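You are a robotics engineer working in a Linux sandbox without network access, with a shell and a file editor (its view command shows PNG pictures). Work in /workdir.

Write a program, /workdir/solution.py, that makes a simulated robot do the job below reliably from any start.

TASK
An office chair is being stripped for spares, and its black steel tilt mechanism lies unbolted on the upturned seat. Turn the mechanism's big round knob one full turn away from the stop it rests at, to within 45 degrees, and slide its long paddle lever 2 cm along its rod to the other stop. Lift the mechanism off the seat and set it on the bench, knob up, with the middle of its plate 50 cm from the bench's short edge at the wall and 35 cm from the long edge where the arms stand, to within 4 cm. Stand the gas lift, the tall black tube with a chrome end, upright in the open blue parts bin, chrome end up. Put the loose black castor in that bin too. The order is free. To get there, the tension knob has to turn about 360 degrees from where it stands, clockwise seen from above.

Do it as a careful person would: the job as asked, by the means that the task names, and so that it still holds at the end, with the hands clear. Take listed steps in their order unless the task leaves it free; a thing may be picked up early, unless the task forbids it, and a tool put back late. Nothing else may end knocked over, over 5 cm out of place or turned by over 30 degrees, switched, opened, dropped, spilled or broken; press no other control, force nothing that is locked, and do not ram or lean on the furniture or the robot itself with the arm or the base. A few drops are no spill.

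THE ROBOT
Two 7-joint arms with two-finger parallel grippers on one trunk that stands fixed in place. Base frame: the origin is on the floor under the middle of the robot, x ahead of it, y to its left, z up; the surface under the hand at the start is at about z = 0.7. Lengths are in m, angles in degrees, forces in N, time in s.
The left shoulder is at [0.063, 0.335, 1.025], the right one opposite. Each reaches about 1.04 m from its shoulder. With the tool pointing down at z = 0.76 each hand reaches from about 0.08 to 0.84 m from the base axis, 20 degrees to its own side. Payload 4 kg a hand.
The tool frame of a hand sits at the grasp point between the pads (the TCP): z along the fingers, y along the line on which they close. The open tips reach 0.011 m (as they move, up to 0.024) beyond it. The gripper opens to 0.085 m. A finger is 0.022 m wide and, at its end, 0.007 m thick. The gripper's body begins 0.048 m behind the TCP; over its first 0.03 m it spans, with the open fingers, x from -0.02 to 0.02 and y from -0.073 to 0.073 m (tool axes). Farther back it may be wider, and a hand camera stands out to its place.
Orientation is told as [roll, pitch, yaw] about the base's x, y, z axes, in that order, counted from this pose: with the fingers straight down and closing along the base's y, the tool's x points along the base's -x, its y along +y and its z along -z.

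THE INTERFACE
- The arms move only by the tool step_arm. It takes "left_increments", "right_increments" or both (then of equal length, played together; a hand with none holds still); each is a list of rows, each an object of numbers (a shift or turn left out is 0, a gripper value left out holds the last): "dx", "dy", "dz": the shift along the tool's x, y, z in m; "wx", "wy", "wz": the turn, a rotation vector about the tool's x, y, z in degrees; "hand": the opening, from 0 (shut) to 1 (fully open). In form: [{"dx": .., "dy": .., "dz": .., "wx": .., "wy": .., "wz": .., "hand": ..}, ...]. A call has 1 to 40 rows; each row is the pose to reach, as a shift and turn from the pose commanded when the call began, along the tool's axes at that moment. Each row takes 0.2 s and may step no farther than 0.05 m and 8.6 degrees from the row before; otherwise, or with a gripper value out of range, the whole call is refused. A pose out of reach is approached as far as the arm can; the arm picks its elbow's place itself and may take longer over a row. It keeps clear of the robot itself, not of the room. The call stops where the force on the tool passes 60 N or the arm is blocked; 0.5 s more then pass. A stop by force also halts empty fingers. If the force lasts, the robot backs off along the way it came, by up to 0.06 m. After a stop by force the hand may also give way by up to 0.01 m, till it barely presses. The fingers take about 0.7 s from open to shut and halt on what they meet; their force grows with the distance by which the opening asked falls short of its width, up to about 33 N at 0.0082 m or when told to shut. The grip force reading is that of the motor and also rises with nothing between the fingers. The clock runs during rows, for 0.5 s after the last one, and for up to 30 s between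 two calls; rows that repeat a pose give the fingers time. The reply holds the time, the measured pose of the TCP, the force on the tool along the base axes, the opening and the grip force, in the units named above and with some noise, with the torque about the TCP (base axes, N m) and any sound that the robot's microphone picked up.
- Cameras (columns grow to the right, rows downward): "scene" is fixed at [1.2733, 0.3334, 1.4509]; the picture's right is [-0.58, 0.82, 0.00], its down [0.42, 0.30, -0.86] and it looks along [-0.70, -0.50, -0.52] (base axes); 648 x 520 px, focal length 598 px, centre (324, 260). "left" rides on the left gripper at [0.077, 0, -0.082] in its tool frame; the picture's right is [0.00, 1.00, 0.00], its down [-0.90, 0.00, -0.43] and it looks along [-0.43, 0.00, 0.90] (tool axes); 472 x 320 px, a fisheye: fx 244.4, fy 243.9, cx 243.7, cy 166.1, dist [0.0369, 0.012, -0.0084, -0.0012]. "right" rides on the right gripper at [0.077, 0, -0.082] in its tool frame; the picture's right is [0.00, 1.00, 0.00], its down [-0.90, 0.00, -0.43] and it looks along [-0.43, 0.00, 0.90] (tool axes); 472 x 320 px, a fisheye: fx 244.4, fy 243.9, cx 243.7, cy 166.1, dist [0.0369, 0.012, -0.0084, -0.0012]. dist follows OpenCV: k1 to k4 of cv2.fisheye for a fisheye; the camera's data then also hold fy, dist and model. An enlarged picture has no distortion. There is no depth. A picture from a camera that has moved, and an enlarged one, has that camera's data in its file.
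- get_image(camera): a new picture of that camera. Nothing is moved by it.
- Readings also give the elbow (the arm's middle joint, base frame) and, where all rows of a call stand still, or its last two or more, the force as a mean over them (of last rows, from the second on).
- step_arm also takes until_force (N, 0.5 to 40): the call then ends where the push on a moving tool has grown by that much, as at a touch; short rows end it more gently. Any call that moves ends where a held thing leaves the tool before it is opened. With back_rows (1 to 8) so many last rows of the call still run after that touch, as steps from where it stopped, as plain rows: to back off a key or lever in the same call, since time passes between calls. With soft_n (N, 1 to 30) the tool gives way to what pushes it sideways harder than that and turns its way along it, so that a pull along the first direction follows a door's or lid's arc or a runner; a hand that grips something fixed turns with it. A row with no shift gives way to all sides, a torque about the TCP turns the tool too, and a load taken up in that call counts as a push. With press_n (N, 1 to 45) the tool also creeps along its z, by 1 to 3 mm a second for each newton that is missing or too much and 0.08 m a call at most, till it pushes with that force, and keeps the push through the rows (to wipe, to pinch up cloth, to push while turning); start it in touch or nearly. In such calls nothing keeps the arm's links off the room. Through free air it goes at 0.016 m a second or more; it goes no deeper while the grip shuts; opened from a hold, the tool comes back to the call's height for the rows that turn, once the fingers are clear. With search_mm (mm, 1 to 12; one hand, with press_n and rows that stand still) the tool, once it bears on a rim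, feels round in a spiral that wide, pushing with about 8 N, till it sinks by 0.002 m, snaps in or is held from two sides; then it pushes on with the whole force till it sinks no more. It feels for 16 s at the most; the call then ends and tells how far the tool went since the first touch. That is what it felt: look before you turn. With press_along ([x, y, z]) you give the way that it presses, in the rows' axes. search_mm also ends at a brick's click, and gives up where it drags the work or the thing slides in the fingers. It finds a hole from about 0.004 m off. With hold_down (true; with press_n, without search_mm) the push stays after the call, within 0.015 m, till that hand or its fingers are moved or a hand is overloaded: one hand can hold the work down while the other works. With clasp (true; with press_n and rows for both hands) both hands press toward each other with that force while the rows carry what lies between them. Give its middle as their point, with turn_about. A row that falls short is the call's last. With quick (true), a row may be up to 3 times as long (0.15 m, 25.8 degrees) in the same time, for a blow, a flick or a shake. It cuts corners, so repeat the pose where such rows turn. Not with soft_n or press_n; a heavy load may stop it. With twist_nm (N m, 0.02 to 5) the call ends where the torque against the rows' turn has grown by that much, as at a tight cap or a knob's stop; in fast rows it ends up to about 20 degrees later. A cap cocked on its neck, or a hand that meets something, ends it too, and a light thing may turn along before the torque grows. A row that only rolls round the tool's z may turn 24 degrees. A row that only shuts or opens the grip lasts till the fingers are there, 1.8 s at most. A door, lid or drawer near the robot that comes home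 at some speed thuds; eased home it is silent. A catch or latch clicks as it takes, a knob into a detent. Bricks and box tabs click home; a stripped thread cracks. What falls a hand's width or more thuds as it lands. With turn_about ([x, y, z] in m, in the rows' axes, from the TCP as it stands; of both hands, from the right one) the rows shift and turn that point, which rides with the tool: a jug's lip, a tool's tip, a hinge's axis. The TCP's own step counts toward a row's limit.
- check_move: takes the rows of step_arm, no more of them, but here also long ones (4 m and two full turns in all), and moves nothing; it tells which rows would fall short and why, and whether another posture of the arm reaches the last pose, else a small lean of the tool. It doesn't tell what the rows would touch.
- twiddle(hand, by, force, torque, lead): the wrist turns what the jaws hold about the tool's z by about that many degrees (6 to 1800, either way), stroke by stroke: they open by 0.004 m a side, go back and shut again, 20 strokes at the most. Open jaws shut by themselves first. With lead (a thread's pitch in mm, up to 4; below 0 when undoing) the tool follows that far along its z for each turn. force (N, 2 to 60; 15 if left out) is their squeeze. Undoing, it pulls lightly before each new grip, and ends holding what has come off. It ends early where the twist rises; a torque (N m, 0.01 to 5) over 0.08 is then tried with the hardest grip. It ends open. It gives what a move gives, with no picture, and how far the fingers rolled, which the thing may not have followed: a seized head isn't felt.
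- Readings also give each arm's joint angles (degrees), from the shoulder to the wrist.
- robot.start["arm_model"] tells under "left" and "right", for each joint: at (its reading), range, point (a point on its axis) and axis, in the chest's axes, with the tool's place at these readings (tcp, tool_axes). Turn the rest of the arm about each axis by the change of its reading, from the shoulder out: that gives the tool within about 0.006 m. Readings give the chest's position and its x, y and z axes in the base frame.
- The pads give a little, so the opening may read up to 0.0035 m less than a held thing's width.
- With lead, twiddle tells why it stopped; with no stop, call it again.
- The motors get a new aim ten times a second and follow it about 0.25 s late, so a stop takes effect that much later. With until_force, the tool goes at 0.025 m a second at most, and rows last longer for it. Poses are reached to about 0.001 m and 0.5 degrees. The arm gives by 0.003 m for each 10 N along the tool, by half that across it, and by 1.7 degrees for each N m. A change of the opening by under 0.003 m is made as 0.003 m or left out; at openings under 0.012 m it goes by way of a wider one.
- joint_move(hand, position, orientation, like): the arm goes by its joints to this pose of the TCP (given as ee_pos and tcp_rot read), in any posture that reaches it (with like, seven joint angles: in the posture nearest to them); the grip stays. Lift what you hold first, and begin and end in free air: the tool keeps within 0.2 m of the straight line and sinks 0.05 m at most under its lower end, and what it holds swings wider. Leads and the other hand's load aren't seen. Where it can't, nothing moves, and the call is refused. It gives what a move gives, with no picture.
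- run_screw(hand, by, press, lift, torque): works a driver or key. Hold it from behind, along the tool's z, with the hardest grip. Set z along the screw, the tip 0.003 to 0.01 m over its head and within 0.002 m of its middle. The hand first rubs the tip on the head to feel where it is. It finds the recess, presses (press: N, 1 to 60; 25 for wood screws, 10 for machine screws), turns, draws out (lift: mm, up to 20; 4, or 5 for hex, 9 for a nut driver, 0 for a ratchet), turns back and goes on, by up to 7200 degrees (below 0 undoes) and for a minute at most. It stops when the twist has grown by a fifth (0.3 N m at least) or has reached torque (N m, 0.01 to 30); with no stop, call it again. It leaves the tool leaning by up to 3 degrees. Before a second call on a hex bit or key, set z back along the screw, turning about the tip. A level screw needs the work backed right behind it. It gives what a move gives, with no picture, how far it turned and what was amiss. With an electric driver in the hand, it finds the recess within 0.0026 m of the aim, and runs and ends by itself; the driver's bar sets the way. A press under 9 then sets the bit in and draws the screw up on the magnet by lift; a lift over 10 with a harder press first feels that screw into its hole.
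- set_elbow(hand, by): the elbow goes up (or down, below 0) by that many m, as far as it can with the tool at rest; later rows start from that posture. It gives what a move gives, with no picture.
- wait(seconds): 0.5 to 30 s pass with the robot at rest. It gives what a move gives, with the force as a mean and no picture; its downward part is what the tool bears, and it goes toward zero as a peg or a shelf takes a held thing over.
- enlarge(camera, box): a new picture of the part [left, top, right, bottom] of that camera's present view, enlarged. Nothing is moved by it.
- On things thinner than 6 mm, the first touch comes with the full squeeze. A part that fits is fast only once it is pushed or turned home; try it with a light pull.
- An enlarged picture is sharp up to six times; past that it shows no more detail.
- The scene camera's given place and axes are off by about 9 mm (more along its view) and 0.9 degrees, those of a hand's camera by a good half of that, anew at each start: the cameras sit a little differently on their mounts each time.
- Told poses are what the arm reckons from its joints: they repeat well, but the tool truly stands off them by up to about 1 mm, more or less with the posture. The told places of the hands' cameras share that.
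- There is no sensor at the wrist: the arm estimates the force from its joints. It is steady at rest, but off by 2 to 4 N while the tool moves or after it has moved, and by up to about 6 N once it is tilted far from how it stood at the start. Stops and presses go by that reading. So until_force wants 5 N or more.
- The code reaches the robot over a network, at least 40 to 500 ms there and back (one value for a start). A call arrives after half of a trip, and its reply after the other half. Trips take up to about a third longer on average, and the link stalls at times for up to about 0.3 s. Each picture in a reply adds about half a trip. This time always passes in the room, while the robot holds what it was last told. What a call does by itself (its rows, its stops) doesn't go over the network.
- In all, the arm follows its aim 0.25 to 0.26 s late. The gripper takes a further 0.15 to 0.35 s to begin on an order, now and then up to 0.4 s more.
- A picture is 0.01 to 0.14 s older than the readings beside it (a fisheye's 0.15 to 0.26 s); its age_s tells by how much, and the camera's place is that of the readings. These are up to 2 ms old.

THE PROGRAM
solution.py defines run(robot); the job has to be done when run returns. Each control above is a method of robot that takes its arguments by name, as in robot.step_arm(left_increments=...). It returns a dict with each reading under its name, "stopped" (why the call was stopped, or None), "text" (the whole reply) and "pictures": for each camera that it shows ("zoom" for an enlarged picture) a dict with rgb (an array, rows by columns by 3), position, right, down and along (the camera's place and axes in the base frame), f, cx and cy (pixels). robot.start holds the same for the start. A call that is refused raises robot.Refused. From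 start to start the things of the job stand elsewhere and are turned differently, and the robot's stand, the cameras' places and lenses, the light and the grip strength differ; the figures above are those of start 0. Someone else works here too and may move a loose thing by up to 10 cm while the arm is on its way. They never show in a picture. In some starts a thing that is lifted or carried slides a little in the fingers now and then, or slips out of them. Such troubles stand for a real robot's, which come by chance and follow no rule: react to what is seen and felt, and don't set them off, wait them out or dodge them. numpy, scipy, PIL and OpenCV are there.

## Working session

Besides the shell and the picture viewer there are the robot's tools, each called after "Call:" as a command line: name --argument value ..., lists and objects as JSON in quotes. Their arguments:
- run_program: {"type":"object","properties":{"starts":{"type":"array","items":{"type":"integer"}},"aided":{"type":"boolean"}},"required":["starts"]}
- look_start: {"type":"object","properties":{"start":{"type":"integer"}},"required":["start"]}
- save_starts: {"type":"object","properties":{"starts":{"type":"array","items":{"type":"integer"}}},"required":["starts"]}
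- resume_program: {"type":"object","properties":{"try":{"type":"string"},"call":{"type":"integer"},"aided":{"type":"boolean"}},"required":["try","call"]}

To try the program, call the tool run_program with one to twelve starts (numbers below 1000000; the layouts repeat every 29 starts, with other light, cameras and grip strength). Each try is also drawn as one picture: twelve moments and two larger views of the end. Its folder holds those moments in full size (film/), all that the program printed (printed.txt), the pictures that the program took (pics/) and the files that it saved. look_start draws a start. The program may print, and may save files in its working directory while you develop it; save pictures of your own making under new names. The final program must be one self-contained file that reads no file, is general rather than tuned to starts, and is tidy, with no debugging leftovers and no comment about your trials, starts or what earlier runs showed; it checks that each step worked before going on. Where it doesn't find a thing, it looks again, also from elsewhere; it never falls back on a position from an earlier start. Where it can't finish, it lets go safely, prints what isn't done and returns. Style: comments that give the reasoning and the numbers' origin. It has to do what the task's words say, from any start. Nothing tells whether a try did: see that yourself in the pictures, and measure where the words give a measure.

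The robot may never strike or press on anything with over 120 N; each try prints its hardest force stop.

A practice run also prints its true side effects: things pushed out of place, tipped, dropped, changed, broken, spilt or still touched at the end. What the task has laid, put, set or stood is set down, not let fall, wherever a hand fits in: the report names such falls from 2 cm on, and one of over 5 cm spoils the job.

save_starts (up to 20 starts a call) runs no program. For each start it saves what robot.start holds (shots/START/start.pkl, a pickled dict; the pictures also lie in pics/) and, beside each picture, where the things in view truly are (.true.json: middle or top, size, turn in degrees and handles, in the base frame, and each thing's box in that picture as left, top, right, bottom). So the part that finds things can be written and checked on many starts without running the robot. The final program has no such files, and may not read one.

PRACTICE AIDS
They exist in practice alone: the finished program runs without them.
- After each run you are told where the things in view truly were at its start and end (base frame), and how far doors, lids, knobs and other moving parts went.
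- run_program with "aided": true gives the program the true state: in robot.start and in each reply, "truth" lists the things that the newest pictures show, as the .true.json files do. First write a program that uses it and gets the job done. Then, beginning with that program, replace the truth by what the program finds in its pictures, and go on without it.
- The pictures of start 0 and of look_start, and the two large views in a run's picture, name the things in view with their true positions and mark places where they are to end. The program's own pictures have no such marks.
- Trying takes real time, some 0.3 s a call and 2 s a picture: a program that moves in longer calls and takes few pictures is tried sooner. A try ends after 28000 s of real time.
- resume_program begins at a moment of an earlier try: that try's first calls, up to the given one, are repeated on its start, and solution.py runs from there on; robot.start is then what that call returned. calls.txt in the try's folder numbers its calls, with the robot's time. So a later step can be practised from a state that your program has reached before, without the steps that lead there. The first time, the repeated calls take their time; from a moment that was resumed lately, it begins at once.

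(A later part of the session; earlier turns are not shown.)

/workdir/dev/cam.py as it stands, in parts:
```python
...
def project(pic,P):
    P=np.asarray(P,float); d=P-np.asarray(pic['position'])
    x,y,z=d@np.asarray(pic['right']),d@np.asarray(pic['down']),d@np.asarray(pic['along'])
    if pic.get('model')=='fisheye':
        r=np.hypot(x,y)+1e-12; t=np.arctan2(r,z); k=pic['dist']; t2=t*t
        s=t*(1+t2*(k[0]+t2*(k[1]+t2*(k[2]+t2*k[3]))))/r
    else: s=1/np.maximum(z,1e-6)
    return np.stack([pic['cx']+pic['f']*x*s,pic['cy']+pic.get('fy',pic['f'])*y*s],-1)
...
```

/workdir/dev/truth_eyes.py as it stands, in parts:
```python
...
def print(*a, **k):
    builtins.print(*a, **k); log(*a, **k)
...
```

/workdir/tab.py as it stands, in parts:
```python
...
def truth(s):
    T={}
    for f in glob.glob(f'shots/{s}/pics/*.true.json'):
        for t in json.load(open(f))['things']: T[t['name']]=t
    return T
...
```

```bash
cd /workdir; for s in 4 13 18; do echo == $s; sed -n '/STEP move_mech/,/STEP slide/p' runs/010_start$s/log.txt | grep -v wait | cut -c1-150 | sed -n '5,32p'; done; ls runs/010_start19 runs/010_start15; head -5 runs/010_start19/calls.txt | cut -c1-300; python3 -c "
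import json,glob
f=sorted(glob.glob('shots/19/pics/*.true.json')+glob.glob('shots/19/*.true.json'))
for x in f:
  for t in json.load(open(x)): print(t)
  break
"
```

```text
== 4
   53  124.8 step_ r [0.864, -0.1596, 0.8928] [-1, 80, 167] F [0.8, -0.2, 0.4] T [-0.16, 0.1, 0.13] w 0.0852 q [56, 83, 66, 83, -38, -16, -38] 
   54  129.0 step_ r [0.92, -0.1707, 0.8237] [0, 80, 168] F [1.8, -0.3, 0.6] T [-0.24, 0.21, 0.09] w 0.0852 q [50, 96, 74, 67, -50, -9, -38] 
   55  130.8 step_ r [0.9198, -0.1707, 0.8236] [0, 80, 168] F [1.6, -0.1, 1.0] T [-0.15, 0.27, -0.01] w 0.0568 q [50, 96, 74, 67, -50, -9, -38] 
   56  136.5 joint r [0.9203, -0.1712, 0.8475] [-4, 80, 165] F [1.5, 0.0, -13.9] T [0.33, 0.04, 0.12] w 0.0564 q [51, 95, 77, 69, -28, -8, -61] 
        truth {'mech': (0.923, -0.222, 0.807, -91.0, 6)}
   57  139.1 joint r [0.92, -0.1708, 0.878] [1, 80, 169] F [1.9, -0.3, -13.4] T [0.33, 0.13, -0.07] w 0.0564 q [51, 92, 79, 70, -5, -7, -82] 
        truth {'mech': (0.923, -0.222, 0.838, -91.0, 6)}
   58  141.5 joint r [0.7754, 0.1557, 0.8791] [0, 80, -163] F [1.8, 0.5, -14.2] T [0.39, -0.13, -0.04] w 0.0568 q [76, 98, 88, 77, 15, -19, -110] 
        truth {'mech': (0.803, 0.113, 0.839, -62.0, 6)}
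   59  143.5 joint r [0.6028, 0.3328, 0.8784] [0, 79, -142] F [1.3, -0.2, -15.4] T [0.58, 0.06, 0.13] w 0.0568 q [92, 108, 103, 81, 21, -31, -131] 
        truth {'mech': (0.643, 0.302, 0.837, -41.0, 6)}
   60  145.2 joint r [0.6028, 0.3328, 0.7951] [0, 80, -142] F [1.2, 0.2, -15.4] T [0.4, 0.35, 0.19] w 0.0568 q [92, 112, 96, 76, 3, -23, -114] 
        truth {'mech': (0.644, 0.303, 0.754, -41.0, 6)}
   61  149.1 step_ r [0.6012, 0.3356, 0.7684] [13, 80, -129] F [-0.2, -1.1, -8.6] T [0.37, -0.09, 0.28] w 0.0568 q [91, 116, 97, 73, -1, -19, -112] st
        truth {'mech': (0.645, 0.302, 0.733, -42.0, 0)}
   62  151.7 step_ r [0.6014, 0.3355, 0.7644] [11, 80, -131] F [1.4, -0.7, -0.6] T [-0.2, -0.06, 0.27] w 0.0732 q [91, 117, 98, 72, -3, -19, -112] 
   63  154.8 step_ r [0.5547, 0.2994, 0.8329] [11, 80, -131] F [1.0, -0.3, -1.8] T [-0.04, -0.38, 0.22] w 0.0732 q [98, 97, 76, 91, -12, -32, -77] 
   64  155.9 step_ r [0.5548, 0.2994, 0.8329] [11, 80, -131] F [0.9, -0.3, -1.8] T [-0.04, -0.37, 0.2] w 0.0852 q [98, 97, 76, 91, -12, -32, -77] 
   65  161.6 joint r [0.5934, -0.1659, 1.1904] [-39, -24, 40] F [0.8, 0.2, 0.2] T [-0.19, 0.33, -0.04] w 0.0852 q [87, 38, 96, 81, -20, 60, -150] 
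   66  164.9 joint r [0.3602, -0.2803, 1.2196] [0, 0, 0] F [-0.4, -0.2, 0.7] T [-0.05, 0.24, 0.19] w 0.0852 q [89, 19, 113, 76, -18, 110, -161] 
STEP slide_lever
== 13
   51  124.1 joint r [0.8233, -0.061, 0.901] [0, 65, 168] F [2.3, -1.2, 2.1] T [-0.04, 0.34, 0.03] w 0.0853 q [65, 80, 77, 76, -64, 15, -14] 
   54  126.5 step_ r [0.8234, -0.0611, 0.9007] [0, 65, 168] F [2.2, -1.5, 2.3] T [-0.02, 0.35, 0.08] w 0.0853 q [65, 80, 77, 76, -64, 15, -14] 
   55  130.8 step_ r [0.8707, -0.0711, 0.8246] [0, 65, 168] F [2.3, -1.1, 4.3] T [-0.11, 0.59, -0.01] w 0.0853 q [58, 90, 78, 65, -64, 15, -22] 
   56  132.8 step_ r [0.8705, -0.0706, 0.8243] [0, 65, 168] F [3.9, 1.1, 3.7] T [-0.08, 0.51, 0.02] w 0.0568 q [58, 90, 78, 65, -64, 15, -22] 
   57  142.1 joint r [0.8704, -0.073, 0.8457] [-2, 65, 166] F [1.6, -1.4, -11.1] T [0.56, 0.49, 0.05] w 0.0563 q [59, 90, 84, 66, -76, 20, -14] 
        truth {'mech': (0.873, -0.124, 0.805, -92.0, 6)}
   58  143.9 joint r [0.8702, -0.0699, 0.8813] [0, 65, 168] F [2.3, -1.5, -12.7] T [0.5, 0.18, 0.04] w 0.0563 q [59, 88, 86, 66, -74, 23, -14] 
        truth {'mech': (0.873, -0.122, 0.841, -92.0, 6)}
   59  147.7 joint r [0.7922, 0.0881, 0.88] [0, 64, -171] F [2.7, -2.6, -12.4] T [0.51, 0.43, 0.48] w 0.0563 q [72, 88, 88, 76, -114, 26, 29] 
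        truth {'mech': (0.813, 0.04, 0.84, -71.0, 6)}
   60  149.8 joint r [0.6832, 0.2248, 0.8793] [0, 64, -150] F [2.6, -3.6, -12.8] T [0.51, 0.73, 0.34] w 0.0563 q [82, 90, 90, 82, -136, 38, 53] 
        truth {'mech': (0.72, 0.187, 0.838, -50.0, 6)}
   61  151.1 joint r [0.6327, 0.2729, 0.8793] [0, 64, -142] F [1.6, -3.1, -11.6] T [0.47, 0.73, 0.44] w 0.0563 q [86, 90, 90, 84, -141, 43, 59] 
        truth {'mech': (0.675, 0.241, 0.839, -42.0, 5)}
   62  153.3 joint r [0.6327, 0.2724, 0.7959] [0, 65, -142] F [1.5, -2.7, -10.0] T [0.38, 0.92, 0.43] w 0.0563 q [86, 100, 90, 82, -152, 41, 60] 
        truth {'mech': (0.675, 0.241, 0.755, -41.0, 6)}
   63  157.2 step_ r [0.6312, 0.2759, 0.7683] [6, 65, -136] F [1.2, -1.4, -3.4] T [-0.09, 0.97, 0.33] w 0.0563 q [87, 104, 90, 81, -155, 37, 61] stopp
        truth {'mech': (0.675, 0.241, 0.733, -41.0, 0)}
   64  159.7 step_ r [0.6312, 0.2757, 0.7653] [6, 65, -137] F [2.4, -2.0, 6.0] T [-0.46, 0.79, 0.51] w 0.0728 q [87, 105, 90, 80, -155, 37, 61] 
   65  161.4 step_ r [0.592, 0.246, 0.8401] [6, 65, -137] F [1.2, -2.9, 5.4] T [-0.49, 0.64, 0.42] w 0.0728 q [92, 98, 92, 95, -150, 46, 63] 
   66  162.7 step_ r [0.5921, 0.2464, 0.84] [6, 65, -137] F [1.6, -2.8, 5.7] T [-0.5, 0.71, 0.4] w 0.0847 q [92, 98, 92, 94, -150, 46, 63] 
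   67  169.8 joint r [0.5225, 0.0967, 1.0354] [-28, -3, 123] F [1.4, -1.1, 1.8] T [-0.08, 0.43, 0.16] w 0.0847 q [86, 56, 99, 83, -76, 80, -54] 
   68  175.9 joint r [0.3599, -0.2813, 1.2202] [0, 0, 0] F [1.4, 1.4, -0.6] T [-0.3, 0.44, 0.0] w 0.0847 q [87, 19, 113, 76, -19, 111, -160] 
   72  190.4 joint l [0.6332, 0.2775, 0.8577] [0, 0, -148] F [-0.6, -2.4, 2.1] T [0.14, -0.13, 0.29] w 0.0853 q [0, 46, -10, 73, 8, 62, -43] 
   75  192.8 step_ l [0.6332, 0.2775, 0.8578] [0, 0, -148] F [-0.7, -2.5, 2.1] T [0.16, -0.14, 0.28] w 0.0853 q [0, 46, -10, 73, 8, 62, -43] 
   76  197.1 step_ l [0.6338, 0.2768, 0.7678] [0, 0, -148] F [-0.1, 1.4, 1.0] T [-0.42, -0.03, 0.0] w 0.0853 q [1, 53, -8, 77, 9, 51, -43] 
   77  199.0 step_ l [0.6331, 0.2776, 0.768] [0, 0, -148] F [-1.1, 2.5, 1.3] T [-1.01, -0.28, 0.14] w 0.0568 q [1, 53, -8, 77, 9, 51, -43] 
   78  200.5 joint l [0.6317, 0.2779, 0.7884] [-1, 0, -148] F [0.0, -1.4, -13.7] T [0.67, 0.33, 0.07] w 0.0568 q [2, 52, -8, 75, 9, 54, -44] 
== 18
   53  106.4 step_ l [0.7648, -0.0536, 0.8929] [1, 80, 164] F [1.1, 2.6, 1.2] T [-0.44, 0.28, -0.43] w 0.0852 q [58, 67, 38, 94, -19, -45, -26] 
   54  110.6 step_ l [0.8201, -0.0711, 0.8237] [0, 80, 164] F [2.1, 1.7, 3.3] T [-0.28, 0.59, -0.37] w 0.0852 q [53, 78, 37, 77, -24, -40, -24] 
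   55  112.5 step_ l [0.8204, -0.0702, 0.8235] [0, 80, 164] F [2.0, 1.0, 2.8] T [-0.24, 0.42, -0.18] w 0.0568 q [53, 78, 37, 77, -24, -40, -24] 
   56  128.1 joint l [0.8196, -0.0696, 0.8465] [-6, 79, 157] F [1.4, 2.7, -11.2] T [0.35, 0.29, -0.35] w 0.0568 q [64, 88, 65, 79, -13, -31, -60] 
        truth {'mech': (0.824, -0.125, 0.813, -90.0, 1)}
   57  130.9 joint l [0.8207, -0.07, 0.8793] [0, 80, 163] F [0.7, 1.6, -11.6] T [0.27, 0.3, -0.23] w 0.0568 q [67, 91, 78, 81, 0, -30, -83] 
        truth {'mech': (0.825, -0.126, 0.847, -90.0, 0)}
   58  133.6 joint l [0.8056, 0.052, 0.8792] [-1, 80, 162] F [2.5, 1.2, -11.6] T [0.47, 0.42, -0.37] w 0.0568 q [58, 81, 64, 97, -2, -52, -64] 
        truth {'mech': (0.809, -0.004, 0.846, -89.0, 1), 'knob': (1.8,)}
   59  135.1 joint l [0.7857, 0.129, 0.8793] [-1, 80, 162] F [2.5, 2.6, -11.7] T [0.39, 0.32, -0.56] w 0.0568 q [49, 75, 55, 106, 2, -65, -53] 
        truth {'mech': (0.79, 0.074, 0.846, -88.0, 2)}
   60  136.8 joint l [0.7588, 0.2003, 0.879] [0, 80, 163] F [2.1, 2.2, -11.6] T [0.27, 0.23, -0.57] w 0.0571 q [32, 65, 38, 113, 9, -76, -35] 
        truth {'mech': (0.763, 0.145, 0.845, -88.0, 2)}
   61  138.6 joint l [0.7248, 0.2651, 0.8796] [-1, 80, 162] F [2.3, 0.9, -11.8] T [0.35, 0.31, -0.44] w 0.0571 q [13, 60, 24, 120, 19, -83, -20] 
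        truth {'mech': (0.729, 0.21, 0.846, -88.0, 2), 'knob': (3.0,)}
   62  141.1 joint l [0.665, 0.3503, 0.8788] [0, 80, 163] F [2.3, 1.5, -11.2] T [0.4, 0.39, -0.31] w 0.0571 q [-8, 59, 15, 127, 34, -91, -8] 
        truth {'mech': (0.67, 0.295, 0.845, -87.0, 3)}
   63  143.8 joint l [0.5701, 0.4383, 0.8785] [0, 80, 163] F [2.0, 1.5, -11.5] T [0.4, 0.3, -0.37] w 0.0571 q [-29, 61, 17, 134, 56, -100, 2] 
        truth {'mech': (0.575, 0.384, 0.843, -85.0, 6), 'knob': (5.9,)}
   64  144.8 joint l [0.5444, 0.4565, 0.8782] [0, 80, 163] F [2.6, 2.5, -11.8] T [0.34, 0.21, -0.39] w 0.0571 q [-35, 61, 17, 134, 62, -100, 5] 
        truth {'mech': (0.55, 0.404, 0.841, -82.0, 9), 'knob': (9.5,)}
   65  146.3 joint l [0.5443, 0.4553, 0.795] [2, 80, 165] F [2.0, 1.9, -7.4] T [-0.01, 0.57, -0.44] w 0.0568 q [-38, 75, 12, 128, 61, -102, 13] 
        truth {'mech': (0.581, 0.421, 0.753, -45.0, 9), 'knob': (45.9,)}
   66  149.8 step_ l [0.546, 0.4573, 0.7663] [9, 80, 172] F [0.7, 2.0, -5.3] T [-0.17, 0.44, -0.23] w 0.0571 q [-41, 79, 8, 124, 61, -98, 15] stopped 
        truth {'mech': (0.586, 0.416, 0.733, -47.0, 0), 'knob': (43.8,)}
   67  151.8 step_ l [0.546, 0.4573, 0.7662] [11, 80, 174] F [1.5, 2.1, 3.7] T [-0.31, 0.42, -0.54] w 0.0733 q [-42, 79, 8, 124, 62, -98, 15] 
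   68  153.4 step_ l [0.49, 0.4753, 0.8343] [11, 80, 174] F [2.1, 2.3, 2.2] T [-0.31, 0.48, -0.52] w 0.0733 q [-50, 70, 11, 134, 73, -97, 17] 
   69  154.6 step_ l [0.4903, 0.4752, 0.8347] [11, 80, 174] F [2.1, 2.5, 2.4] T [-0.38, 0.53, -0.51] w 0.0852 q [-50, 70, 11, 134, 73, -97, 17] 
runs/010_start15:
calls.txt
film
film.png
log.txt
p001_sv_left.pkl
p002_sv_left_casZ.pkl
p003_sv_left_binZ.pkl
p004_sv_right.pkl
p005_sv_right_tilZ.pkl
p006_sv_right_gasZ.pkl
p007_cl_cas_right.pkl
p008_cl_bin2_left.pkl
p009_cl_bin_right.pkl
p010_sv_left.pkl
p011_sv_right.pkl
p012_cl_til_right.pkl
p013_sv_left.pkl
p014_sv_right.pkl
p015_cl_til_left.pkl
p016_sv_left.pkl
p017_sv_right.pkl
p018_sv_left.pkl
p019_sv_right.pkl
p020_cl_til_left.pkl
p021_sv_left.pkl
p022_sv_right.pkl
p023_cl_til_left.pkl
p024_sv_left.pkl
p025_sv_right.pkl
p026_cl_gas_right.pkl
p027_cl_bin2_left.pkl
p028_cl_bin_right.pkl
p029_sv_left.pkl
p030_sv_right.pkl
pics
printed.txt
solution.py

runs/010_start19:
calls.txt
film
film.png
log.txt
p001_sv_left.pkl
p002_sv_left_casZ.pkl
p003_sv_left_binZ.pkl
p004_sv_right.pkl
p005_sv_right_tilZ.pkl
p006_sv_right_gasZ.pkl
p007_cl_cas_right.pkl
p008_cl_bin2_left.pkl
p009_cl_bin_right.pkl
p010_sv_left.pkl
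p011_sv_right.pkl
p012_cl_til_right.pkl
p013_sv_left.pkl
p014_sv_right.pkl
p015_cl_til_left.pkl
p016_sv_left.pkl
p017_sv_right.pkl
p018_cl_til_left.pkl
p019_sv_left.pkl
p020_sv_right.pkl
p021_sv_left.pkl
p022_sv_right.pkl
p023_cl_til_right.pkl
p024_sv_left.pkl
p025_sv_right.pkl
p026_cl_til_left.pkl
p027_sv_left.pkl
p028_sv_right.pkl
p029_cl_gas_right.pkl
p030_cl_bin2_left.pkl
p031_cl_bin_right.pkl
p032_sv_left.pkl
p033_sv_left_casZ.pkl
p034_sv_left_binZ.pkl
p035_sv_right.pkl
p036_sv_right_tilZ.pkl
p037_sv_right_gasZ.pkl
pics
printed.txt
solution.py
1 5.1 s joint_move
2 10.7 s joint_move
3 12.0 s wait
4 12.2 s get_image
5 12.5 s enlarge
time_s
things
```

View /workdir/runs/010_start19/film.png

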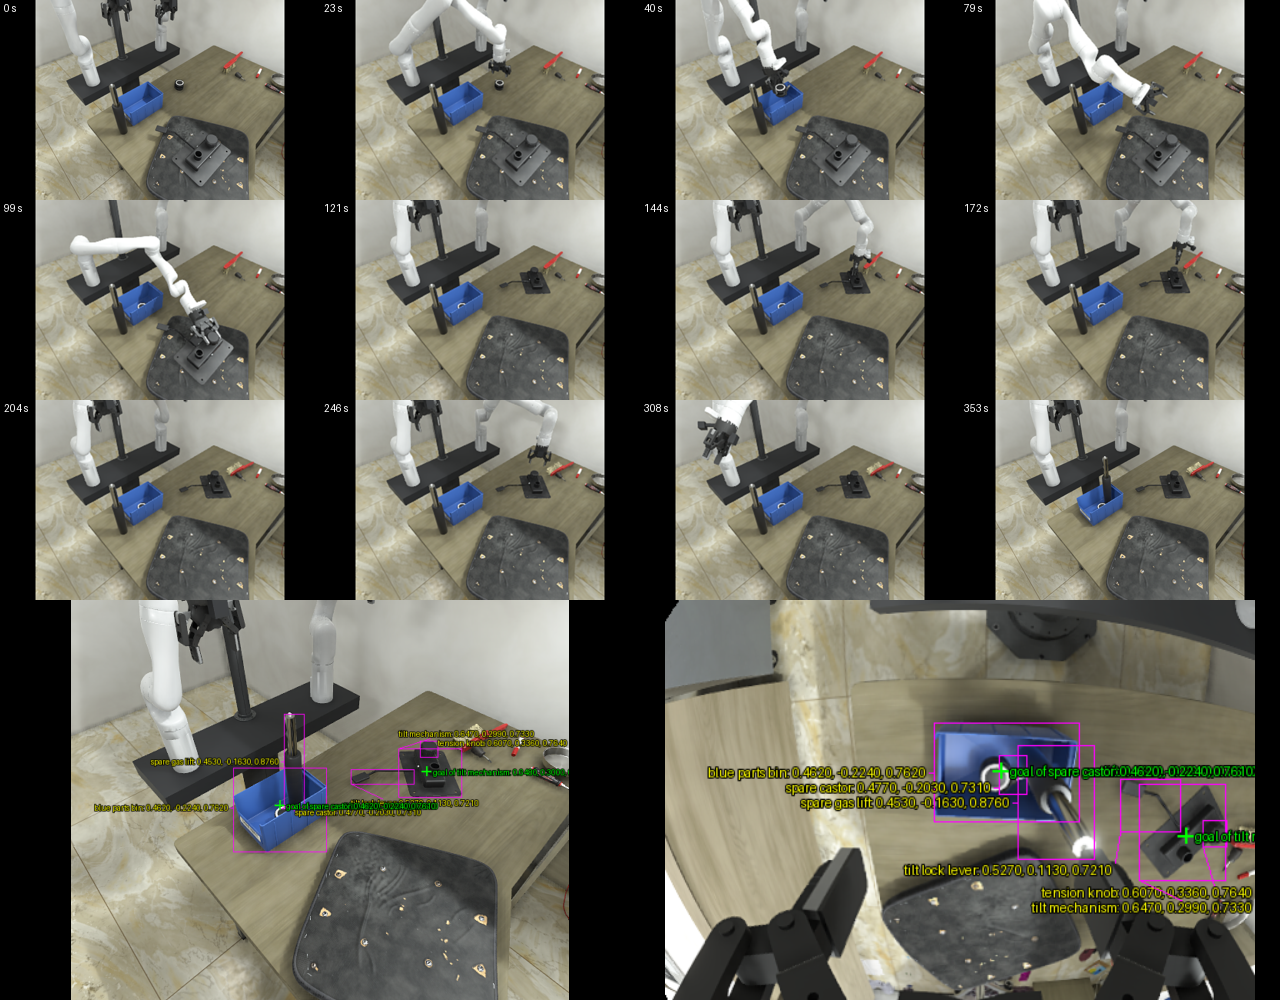

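```bash
cd /workdir; ls runs/010_start19/film; python3 - <<'E'
from PIL import Image
import glob
f=sorted(glob.glob('runs/010_start19/film/*'))
ims=[Image.open(x).crop((324,60,648,330)).resize((648,540),Image.LANCZOS) for x in [f[i] for i in (0,6,7,8)]]
M=Image.new('RGB',(1296,1080))
for i,m in enumerate(ims): M.paste(m,((i%2)*648,(i//2)*540))
M.save('/tmp/m.png')
E
cat runs/010_start19/printed.txt | head -20; python3 -c "
import json,glob
f=sorted(glob.glob('shots/19/**/*scene*.true.json',recursive=True))
for t in json.load(open(f[0]))['things']: print(t)
"
```

```text
00_0s.png
01_23s.png
02_40s.png
03_79s.png
04_99s.png
05_121s.png
06_144s.png
07_172s.png
08_204s.png
09_246s.png
10_308s.png
11_353s.png
STEP bin_castor
STEP move_mechanism
move_mechanism: the right arm stopped short: stopped (right hand): the held thing left the tool; the commanded pose is now the measured one
STEP move_mechanism
move_mechanism: the left arm stopped short: stopped (left hand): the held thing left the tool; the commanded pose is now the measured one
STEP move_mechanism
STEP slide_lever
STEP turn_knob
STEP bin_gas_lift
{'name': 'tension knob', 'centre': [0.924, -0.172, 0.823], 'handles': [[0.924, -0.172, 0.822]], 'moves': 'turns', 'axis': [0.02, -0.01, -1.0], 'pivot': [0.924, -0.172, 0.798], 'now': 0.0, 'shut_open': [0.0, 720.0], 'box': [440, 349, 476, 385]}
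{'name': 'tilt lock lever', 'centre': [0.726, -0.262, 0.776], 'handles': [[0.692, -0.272, 0.775]], 'moves': 'slides', 'axis': [-1.0, 0.01, -0.02], 'now': 0.0, 'shut_open': [0.0, 0.02], 'box': [312, 326, 416, 389]}
{'name': 'tilt mechanism', 'centre': [0.924, -0.227, 0.792], 'size': [0.24, 0.174, 0.066], 'yaw': -90.0, 'tilt': 1, 'foot_top_z': [0.756, 0.828], 'box': [355, 340, 508, 485]}
{'name': 'assembly bench', 'top': [0.688, 0.15, 0.7], 'size': [1.26, 0.735], 'yaw': -90.0}
{'name': 'spare gas lift', 'centre': [0.517, -0.402, 0.872], 'size': [0.05, 0.05, 0.345], 'yaw': 4.0, 'tilt': 0, 'foot_top_z': [0.7, 1.045], 'box': [191, 218, 241, 350]}
{'name': 'blue parts bin', 'centre': [0.462, -0.224, 0.762], 'size': [0.15, 0.235, 0.125], 'yaw': -2.0, 'tilt': 0, 'foot_top_z': [0.7, 0.825], 'handles': [[0.457, -0.339, 0.765]], 'box': [215, 212, 332, 327]}
{'name': 'spare castor', 'centre': [0.456, 0.103, 0.727], 'size': [0.063, 0.042, 0.057], 'yaw': -90.0, 'tilt': 90, 'foot_top_z': [0.706, 0.748], 'box': [361, 207, 383, 229]}
{'name': 'valve button of the spare gas lift', 'centre': [0.517, -0.402, 1.049], 'moves': 'slides', 'axis': [0.0, 0.0, -1.0], 'now': -0.0, 'shut_open': [0.0, 0.003]}
{'name': 'spare castor wheel', 'centre': [0.488, 0.1, 0.727], 'moves': 'turns', 'axis': [0.0, 0.0, 1.0], 'pivot': [0.488, 0.1, 0.727], 'now': 0.0, 'shut_open': [0.0, 360.0], 'box': [363, 208, 386, 236]}
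```

View /tmp/m.png

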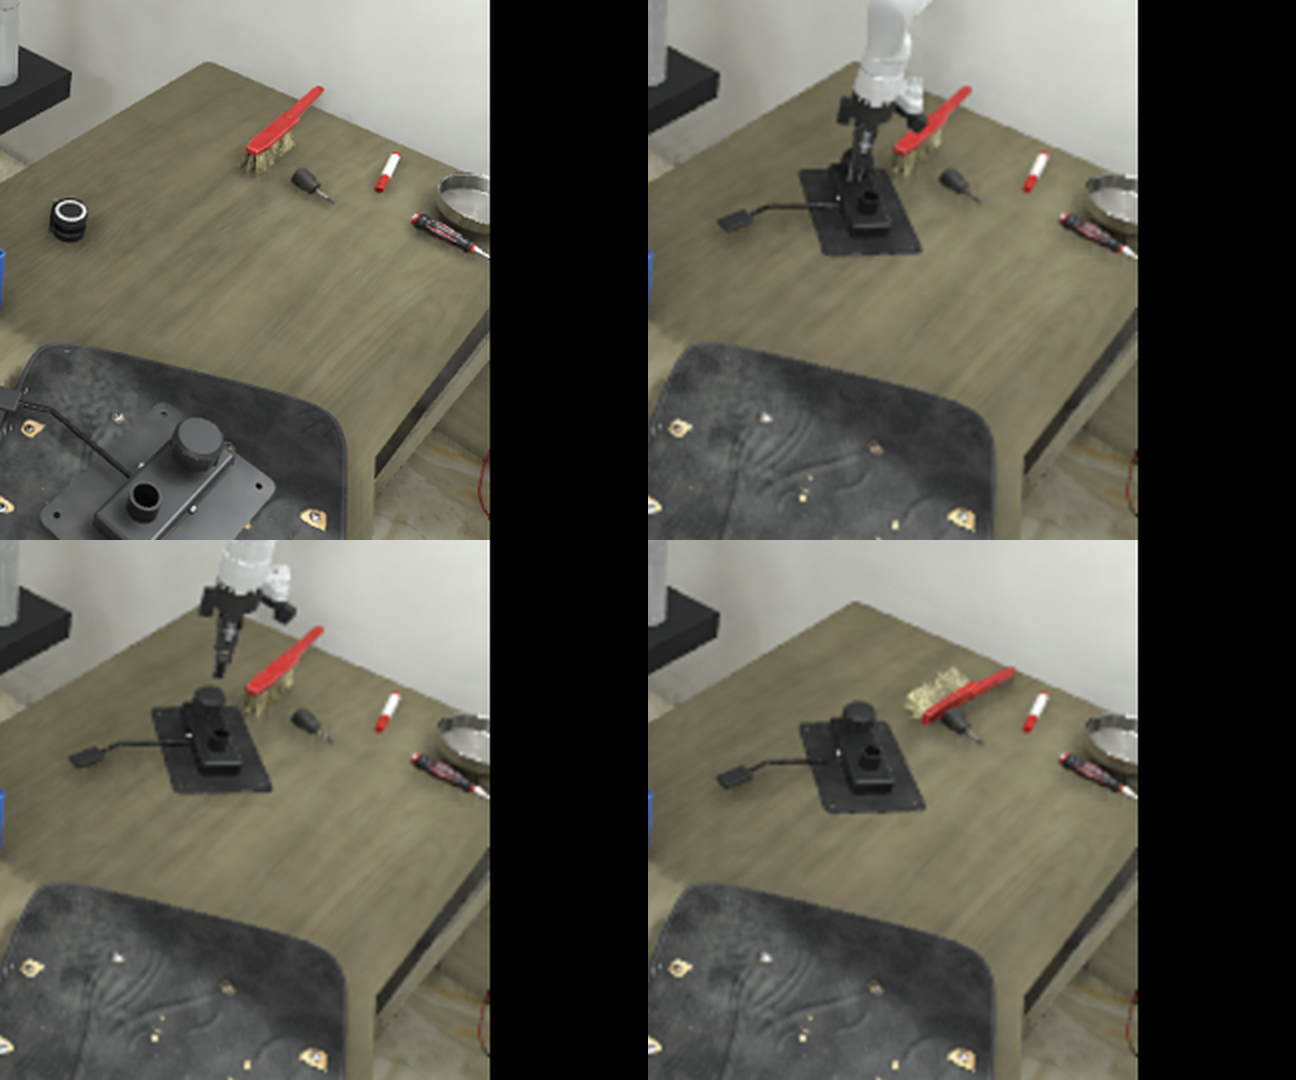

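```bash
cd /workdir; python3 - <<'E'
import pickle,glob
for d in sorted(glob.glob('runs/0[01][09]_*')):
    for f in sorted(glob.glob(d+'/p*cl_bin_*.pkl')):
        r=pickle.load(open(f,'rb'))['readings']; print(f,r['left_grasp_force'],r['right_grasp_force'],r['left_grip_width'],r['right_grip_width'])
E
cat dev/rect.py; cat mont.py sp.py tab.py; ls runs/004_start0 runs/004_start0/pics | head -60
```

```text
runs/009_start0/p035_cl_bin_right.pkl 0.1 33.0 0.0848 0.0264
runs/009_start1/p035_cl_bin_right.pkl 0.0 34.8 0.0848 0.0259
runs/010_start13/p032_cl_bin_right.pkl 0.1 29.0 0.0847 0.0261
runs/010_start15/p009_cl_bin_right.pkl 0.0 39.5 0.0851 0.0619
runs/010_start15/p028_cl_bin_right.pkl 0.1 39.5 0.0851 0.0258
runs/010_start18/p032_cl_bin_left.pkl 38.3 0.0 0.026 0.0852
runs/010_start19/p009_cl_bin_right.pkl 0.0 23.3 0.0853 0.0621
runs/010_start19/p031_cl_bin_right.pkl 0.0 23.8 0.0853 0.0261
runs/010_start2/p029_cl_bin_right.pkl 0.1 39.1 0.0852 0.0264
runs/010_start4/p029_cl_bin_right.pkl 0.1 24.3 0.0848 0.0264
import sys,pickle,numpy as np,cv2
sys.path.insert(0,'/workdir'); sys.path.insert(0,'/workdir/dev')
from cam import *
from mont import mont,lab
def rect(pic,c,z,half,res,yaw=0,g=0.7,grid=0.01):
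    n=int(half/res); a=np.arange(-n,n+1)*res
    X,Y=np.meshgrid(a,-a); cs,sn=np.cos(np.radians(yaw)),np.sin(np.radians(yaw))
    P=np.stack([c[0]+cs*X-sn*Y,c[1]+sn*X+cs*Y,0*X+z],-1)
    uv=project(pic,P).astype(np.float32)
    im=cv2.remap(pic['rgb'],uv[...,0],uv[...,1],cv2.INTER_CUBIC); im=(255*(im/255.)**g).astype(np.uint8)
    o=im.copy()
    for k in range(-int(half/grid),int(half/grid)+1):
        p=int(round(n+k*grid/res)); col=(255,0,0) if k==0 else (0,255,255) if k%5==0 else (255,255,0)
        cv2.line(o,(p,0),(p,2*n),col,1); cv2.line(o,(0,p),(2*n,p),col,1)
    return cv2.addWeighted(o,.3,im,.7,0)
import sys,pickle,numpy as np,cv2
def mont(ims,cols,path,scale=1):
    h=max(i.shape[0] for i in ims); w=max(i.shape[1] for i in ims)
    rows=(len(ims)+cols-1)//cols
    M=np.zeros((rows*h,cols*w,3),np.uint8)
    for k,i in enumerate(ims):
        if i.ndim==2: i=np.dstack([i]*3)
        M[k//cols*h:k//cols*h+i.shape[0],k%cols*w:k%cols*w+i.shape[1]]=i
    if scale!=1: M=cv2.resize(M,None,fx=scale,fy=scale,interpolation=cv2.INTER_AREA if scale<1 else cv2.INTER_CUBIC)
    cv2.imwrite(path,M[...,::-1])
def lab(i,t):
    i=np.ascontiguousarray(i).copy(); cv2.putText(i,str(t),(5,22),0,0.7,(255,255,0),2); return i
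def st(s): return pickle.load(open(f'/workdir/shots/{s}/start.pkl','rb'))
if __name__=='__main__':
    cam=sys.argv[1]; ss=[int(a) for a in sys.argv[3:]]
    mont([lab(st(s)['pictures'][cam]['rgb'],s) for s in ss],int(sys.argv[2]),'/tmp/m.png')
import sys,glob,pickle,os
from mont import *
# sp.py cols gamma glob...
ims=[]
for g in sys.argv[3:]:
    for f in sorted(glob.glob(g)):
        i=pickle.load(open(f,'rb'))['pic']['rgb']
        ims.append(lab((255*(i/255.)**float(sys.argv[2])).astype(np.uint8),f.split('/')[-2].split('_')[-1][5:]+':'+os.path.basename(f)[1:-4]))
mont(ims,int(sys.argv[1]),'/tmp/m.png',scale=min(1,2000/(472*int(sys.argv[1]))))
import json,pickle,glob,numpy as np
def truth(s):
    T={}
    for f in glob.glob(f'shots/{s}/pics/*.true.json'):
        for t in json.load(open(f))['things']: T[t['name']]=t
    return T
if __name__=='__main__':
  names=set()
  for s in range(40):
    T=truth(s); d=pickle.load(open(f'shots/{s}/start.pkl','rb')); names|=set(T)
    g=lambda n,k: T.get(n,{}).get(k)
    print(s,'bench',g('assembly bench','top'),g('assembly bench','yaw'),'mech',g('tilt mechanism','centre'),g('tilt mechanism','yaw'),'gas',g('spare gas lift','centre')[:2],'bin',g('blue parts bin','centre')[:2],g('blue parts bin','yaw'),'cas',g('spare castor','centre'),g('spare castor','yaw'),g('spare castor','tilt'),'cam',d['pictures']['scene']['position'])
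  print(names)
runs/004_start0:
calls.txt
film
film.png
l0.pkl
l1.pkl
l2.pkl
m0.pkl
m1.pkl
m2.pkl
m3.pkl
pics
printed.txt
s1.pkl
s2.pkl
s3.pkl
solution.py

runs/004_start0/pics:
000_left.json
000_left.png
000_right.json
000_right.png
000_scene.json
000_scene.png
004_right.json
004_right.png
005_zoom.json
005_zoom.png
007_right.json
007_right.png
008_zoom.json
008_zoom.png
010_zoom.json
010_zoom.png
011_zoom.json
011_zoom.png
012_zoom.json
012_zoom.png
016_left.json
016_left.png
018_left.json
018_left.png
019_zoom.json
019_zoom.png
```

```bash
cd /workdir; python3 - <<'E'
import sys,pickle,numpy as np,cv2
sys.path[:0]=['.','dev']
from cam import *
from tab import truth
ims=[]
for s in range(30):
    st=pickle.load(open(f'shots/{s}/start.pkl','rb')); pic=st['pictures']['scene']; c=np.array(truth(s)['assembly bench']['top']); goal=c+[-0.04,0.15,0]
    xs=np.arange(-0.35,0.40,0.003); ys=np.arange(0.5,-0.15,-0.003)
    X,Y=np.meshgrid(xs,ys); P=np.stack([X+goal[0],Y+goal[1],X*0+0.705],-1)
    uv=project(pic,P).astype(np.float32); im=cv2.remap(pic['rgb'],uv[...,0],uv[...,1],cv2.INTER_LINEAR)
    cv2.circle(im,(int(0.35/0.003),int(0.5/0.003)),int(0.15/0.003),(0,255,0),1); cv2.putText(im,str(s),(3,200),0,0.5,(255,255,0),1)
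    ims.append(im)
M=np.vstack([np.hstack(ims[i*6:i*6+6]) for i in range(5)]); cv2.imwrite('/tmp/m.png',M[...,::-1])
E
```

```text
(no output)
```

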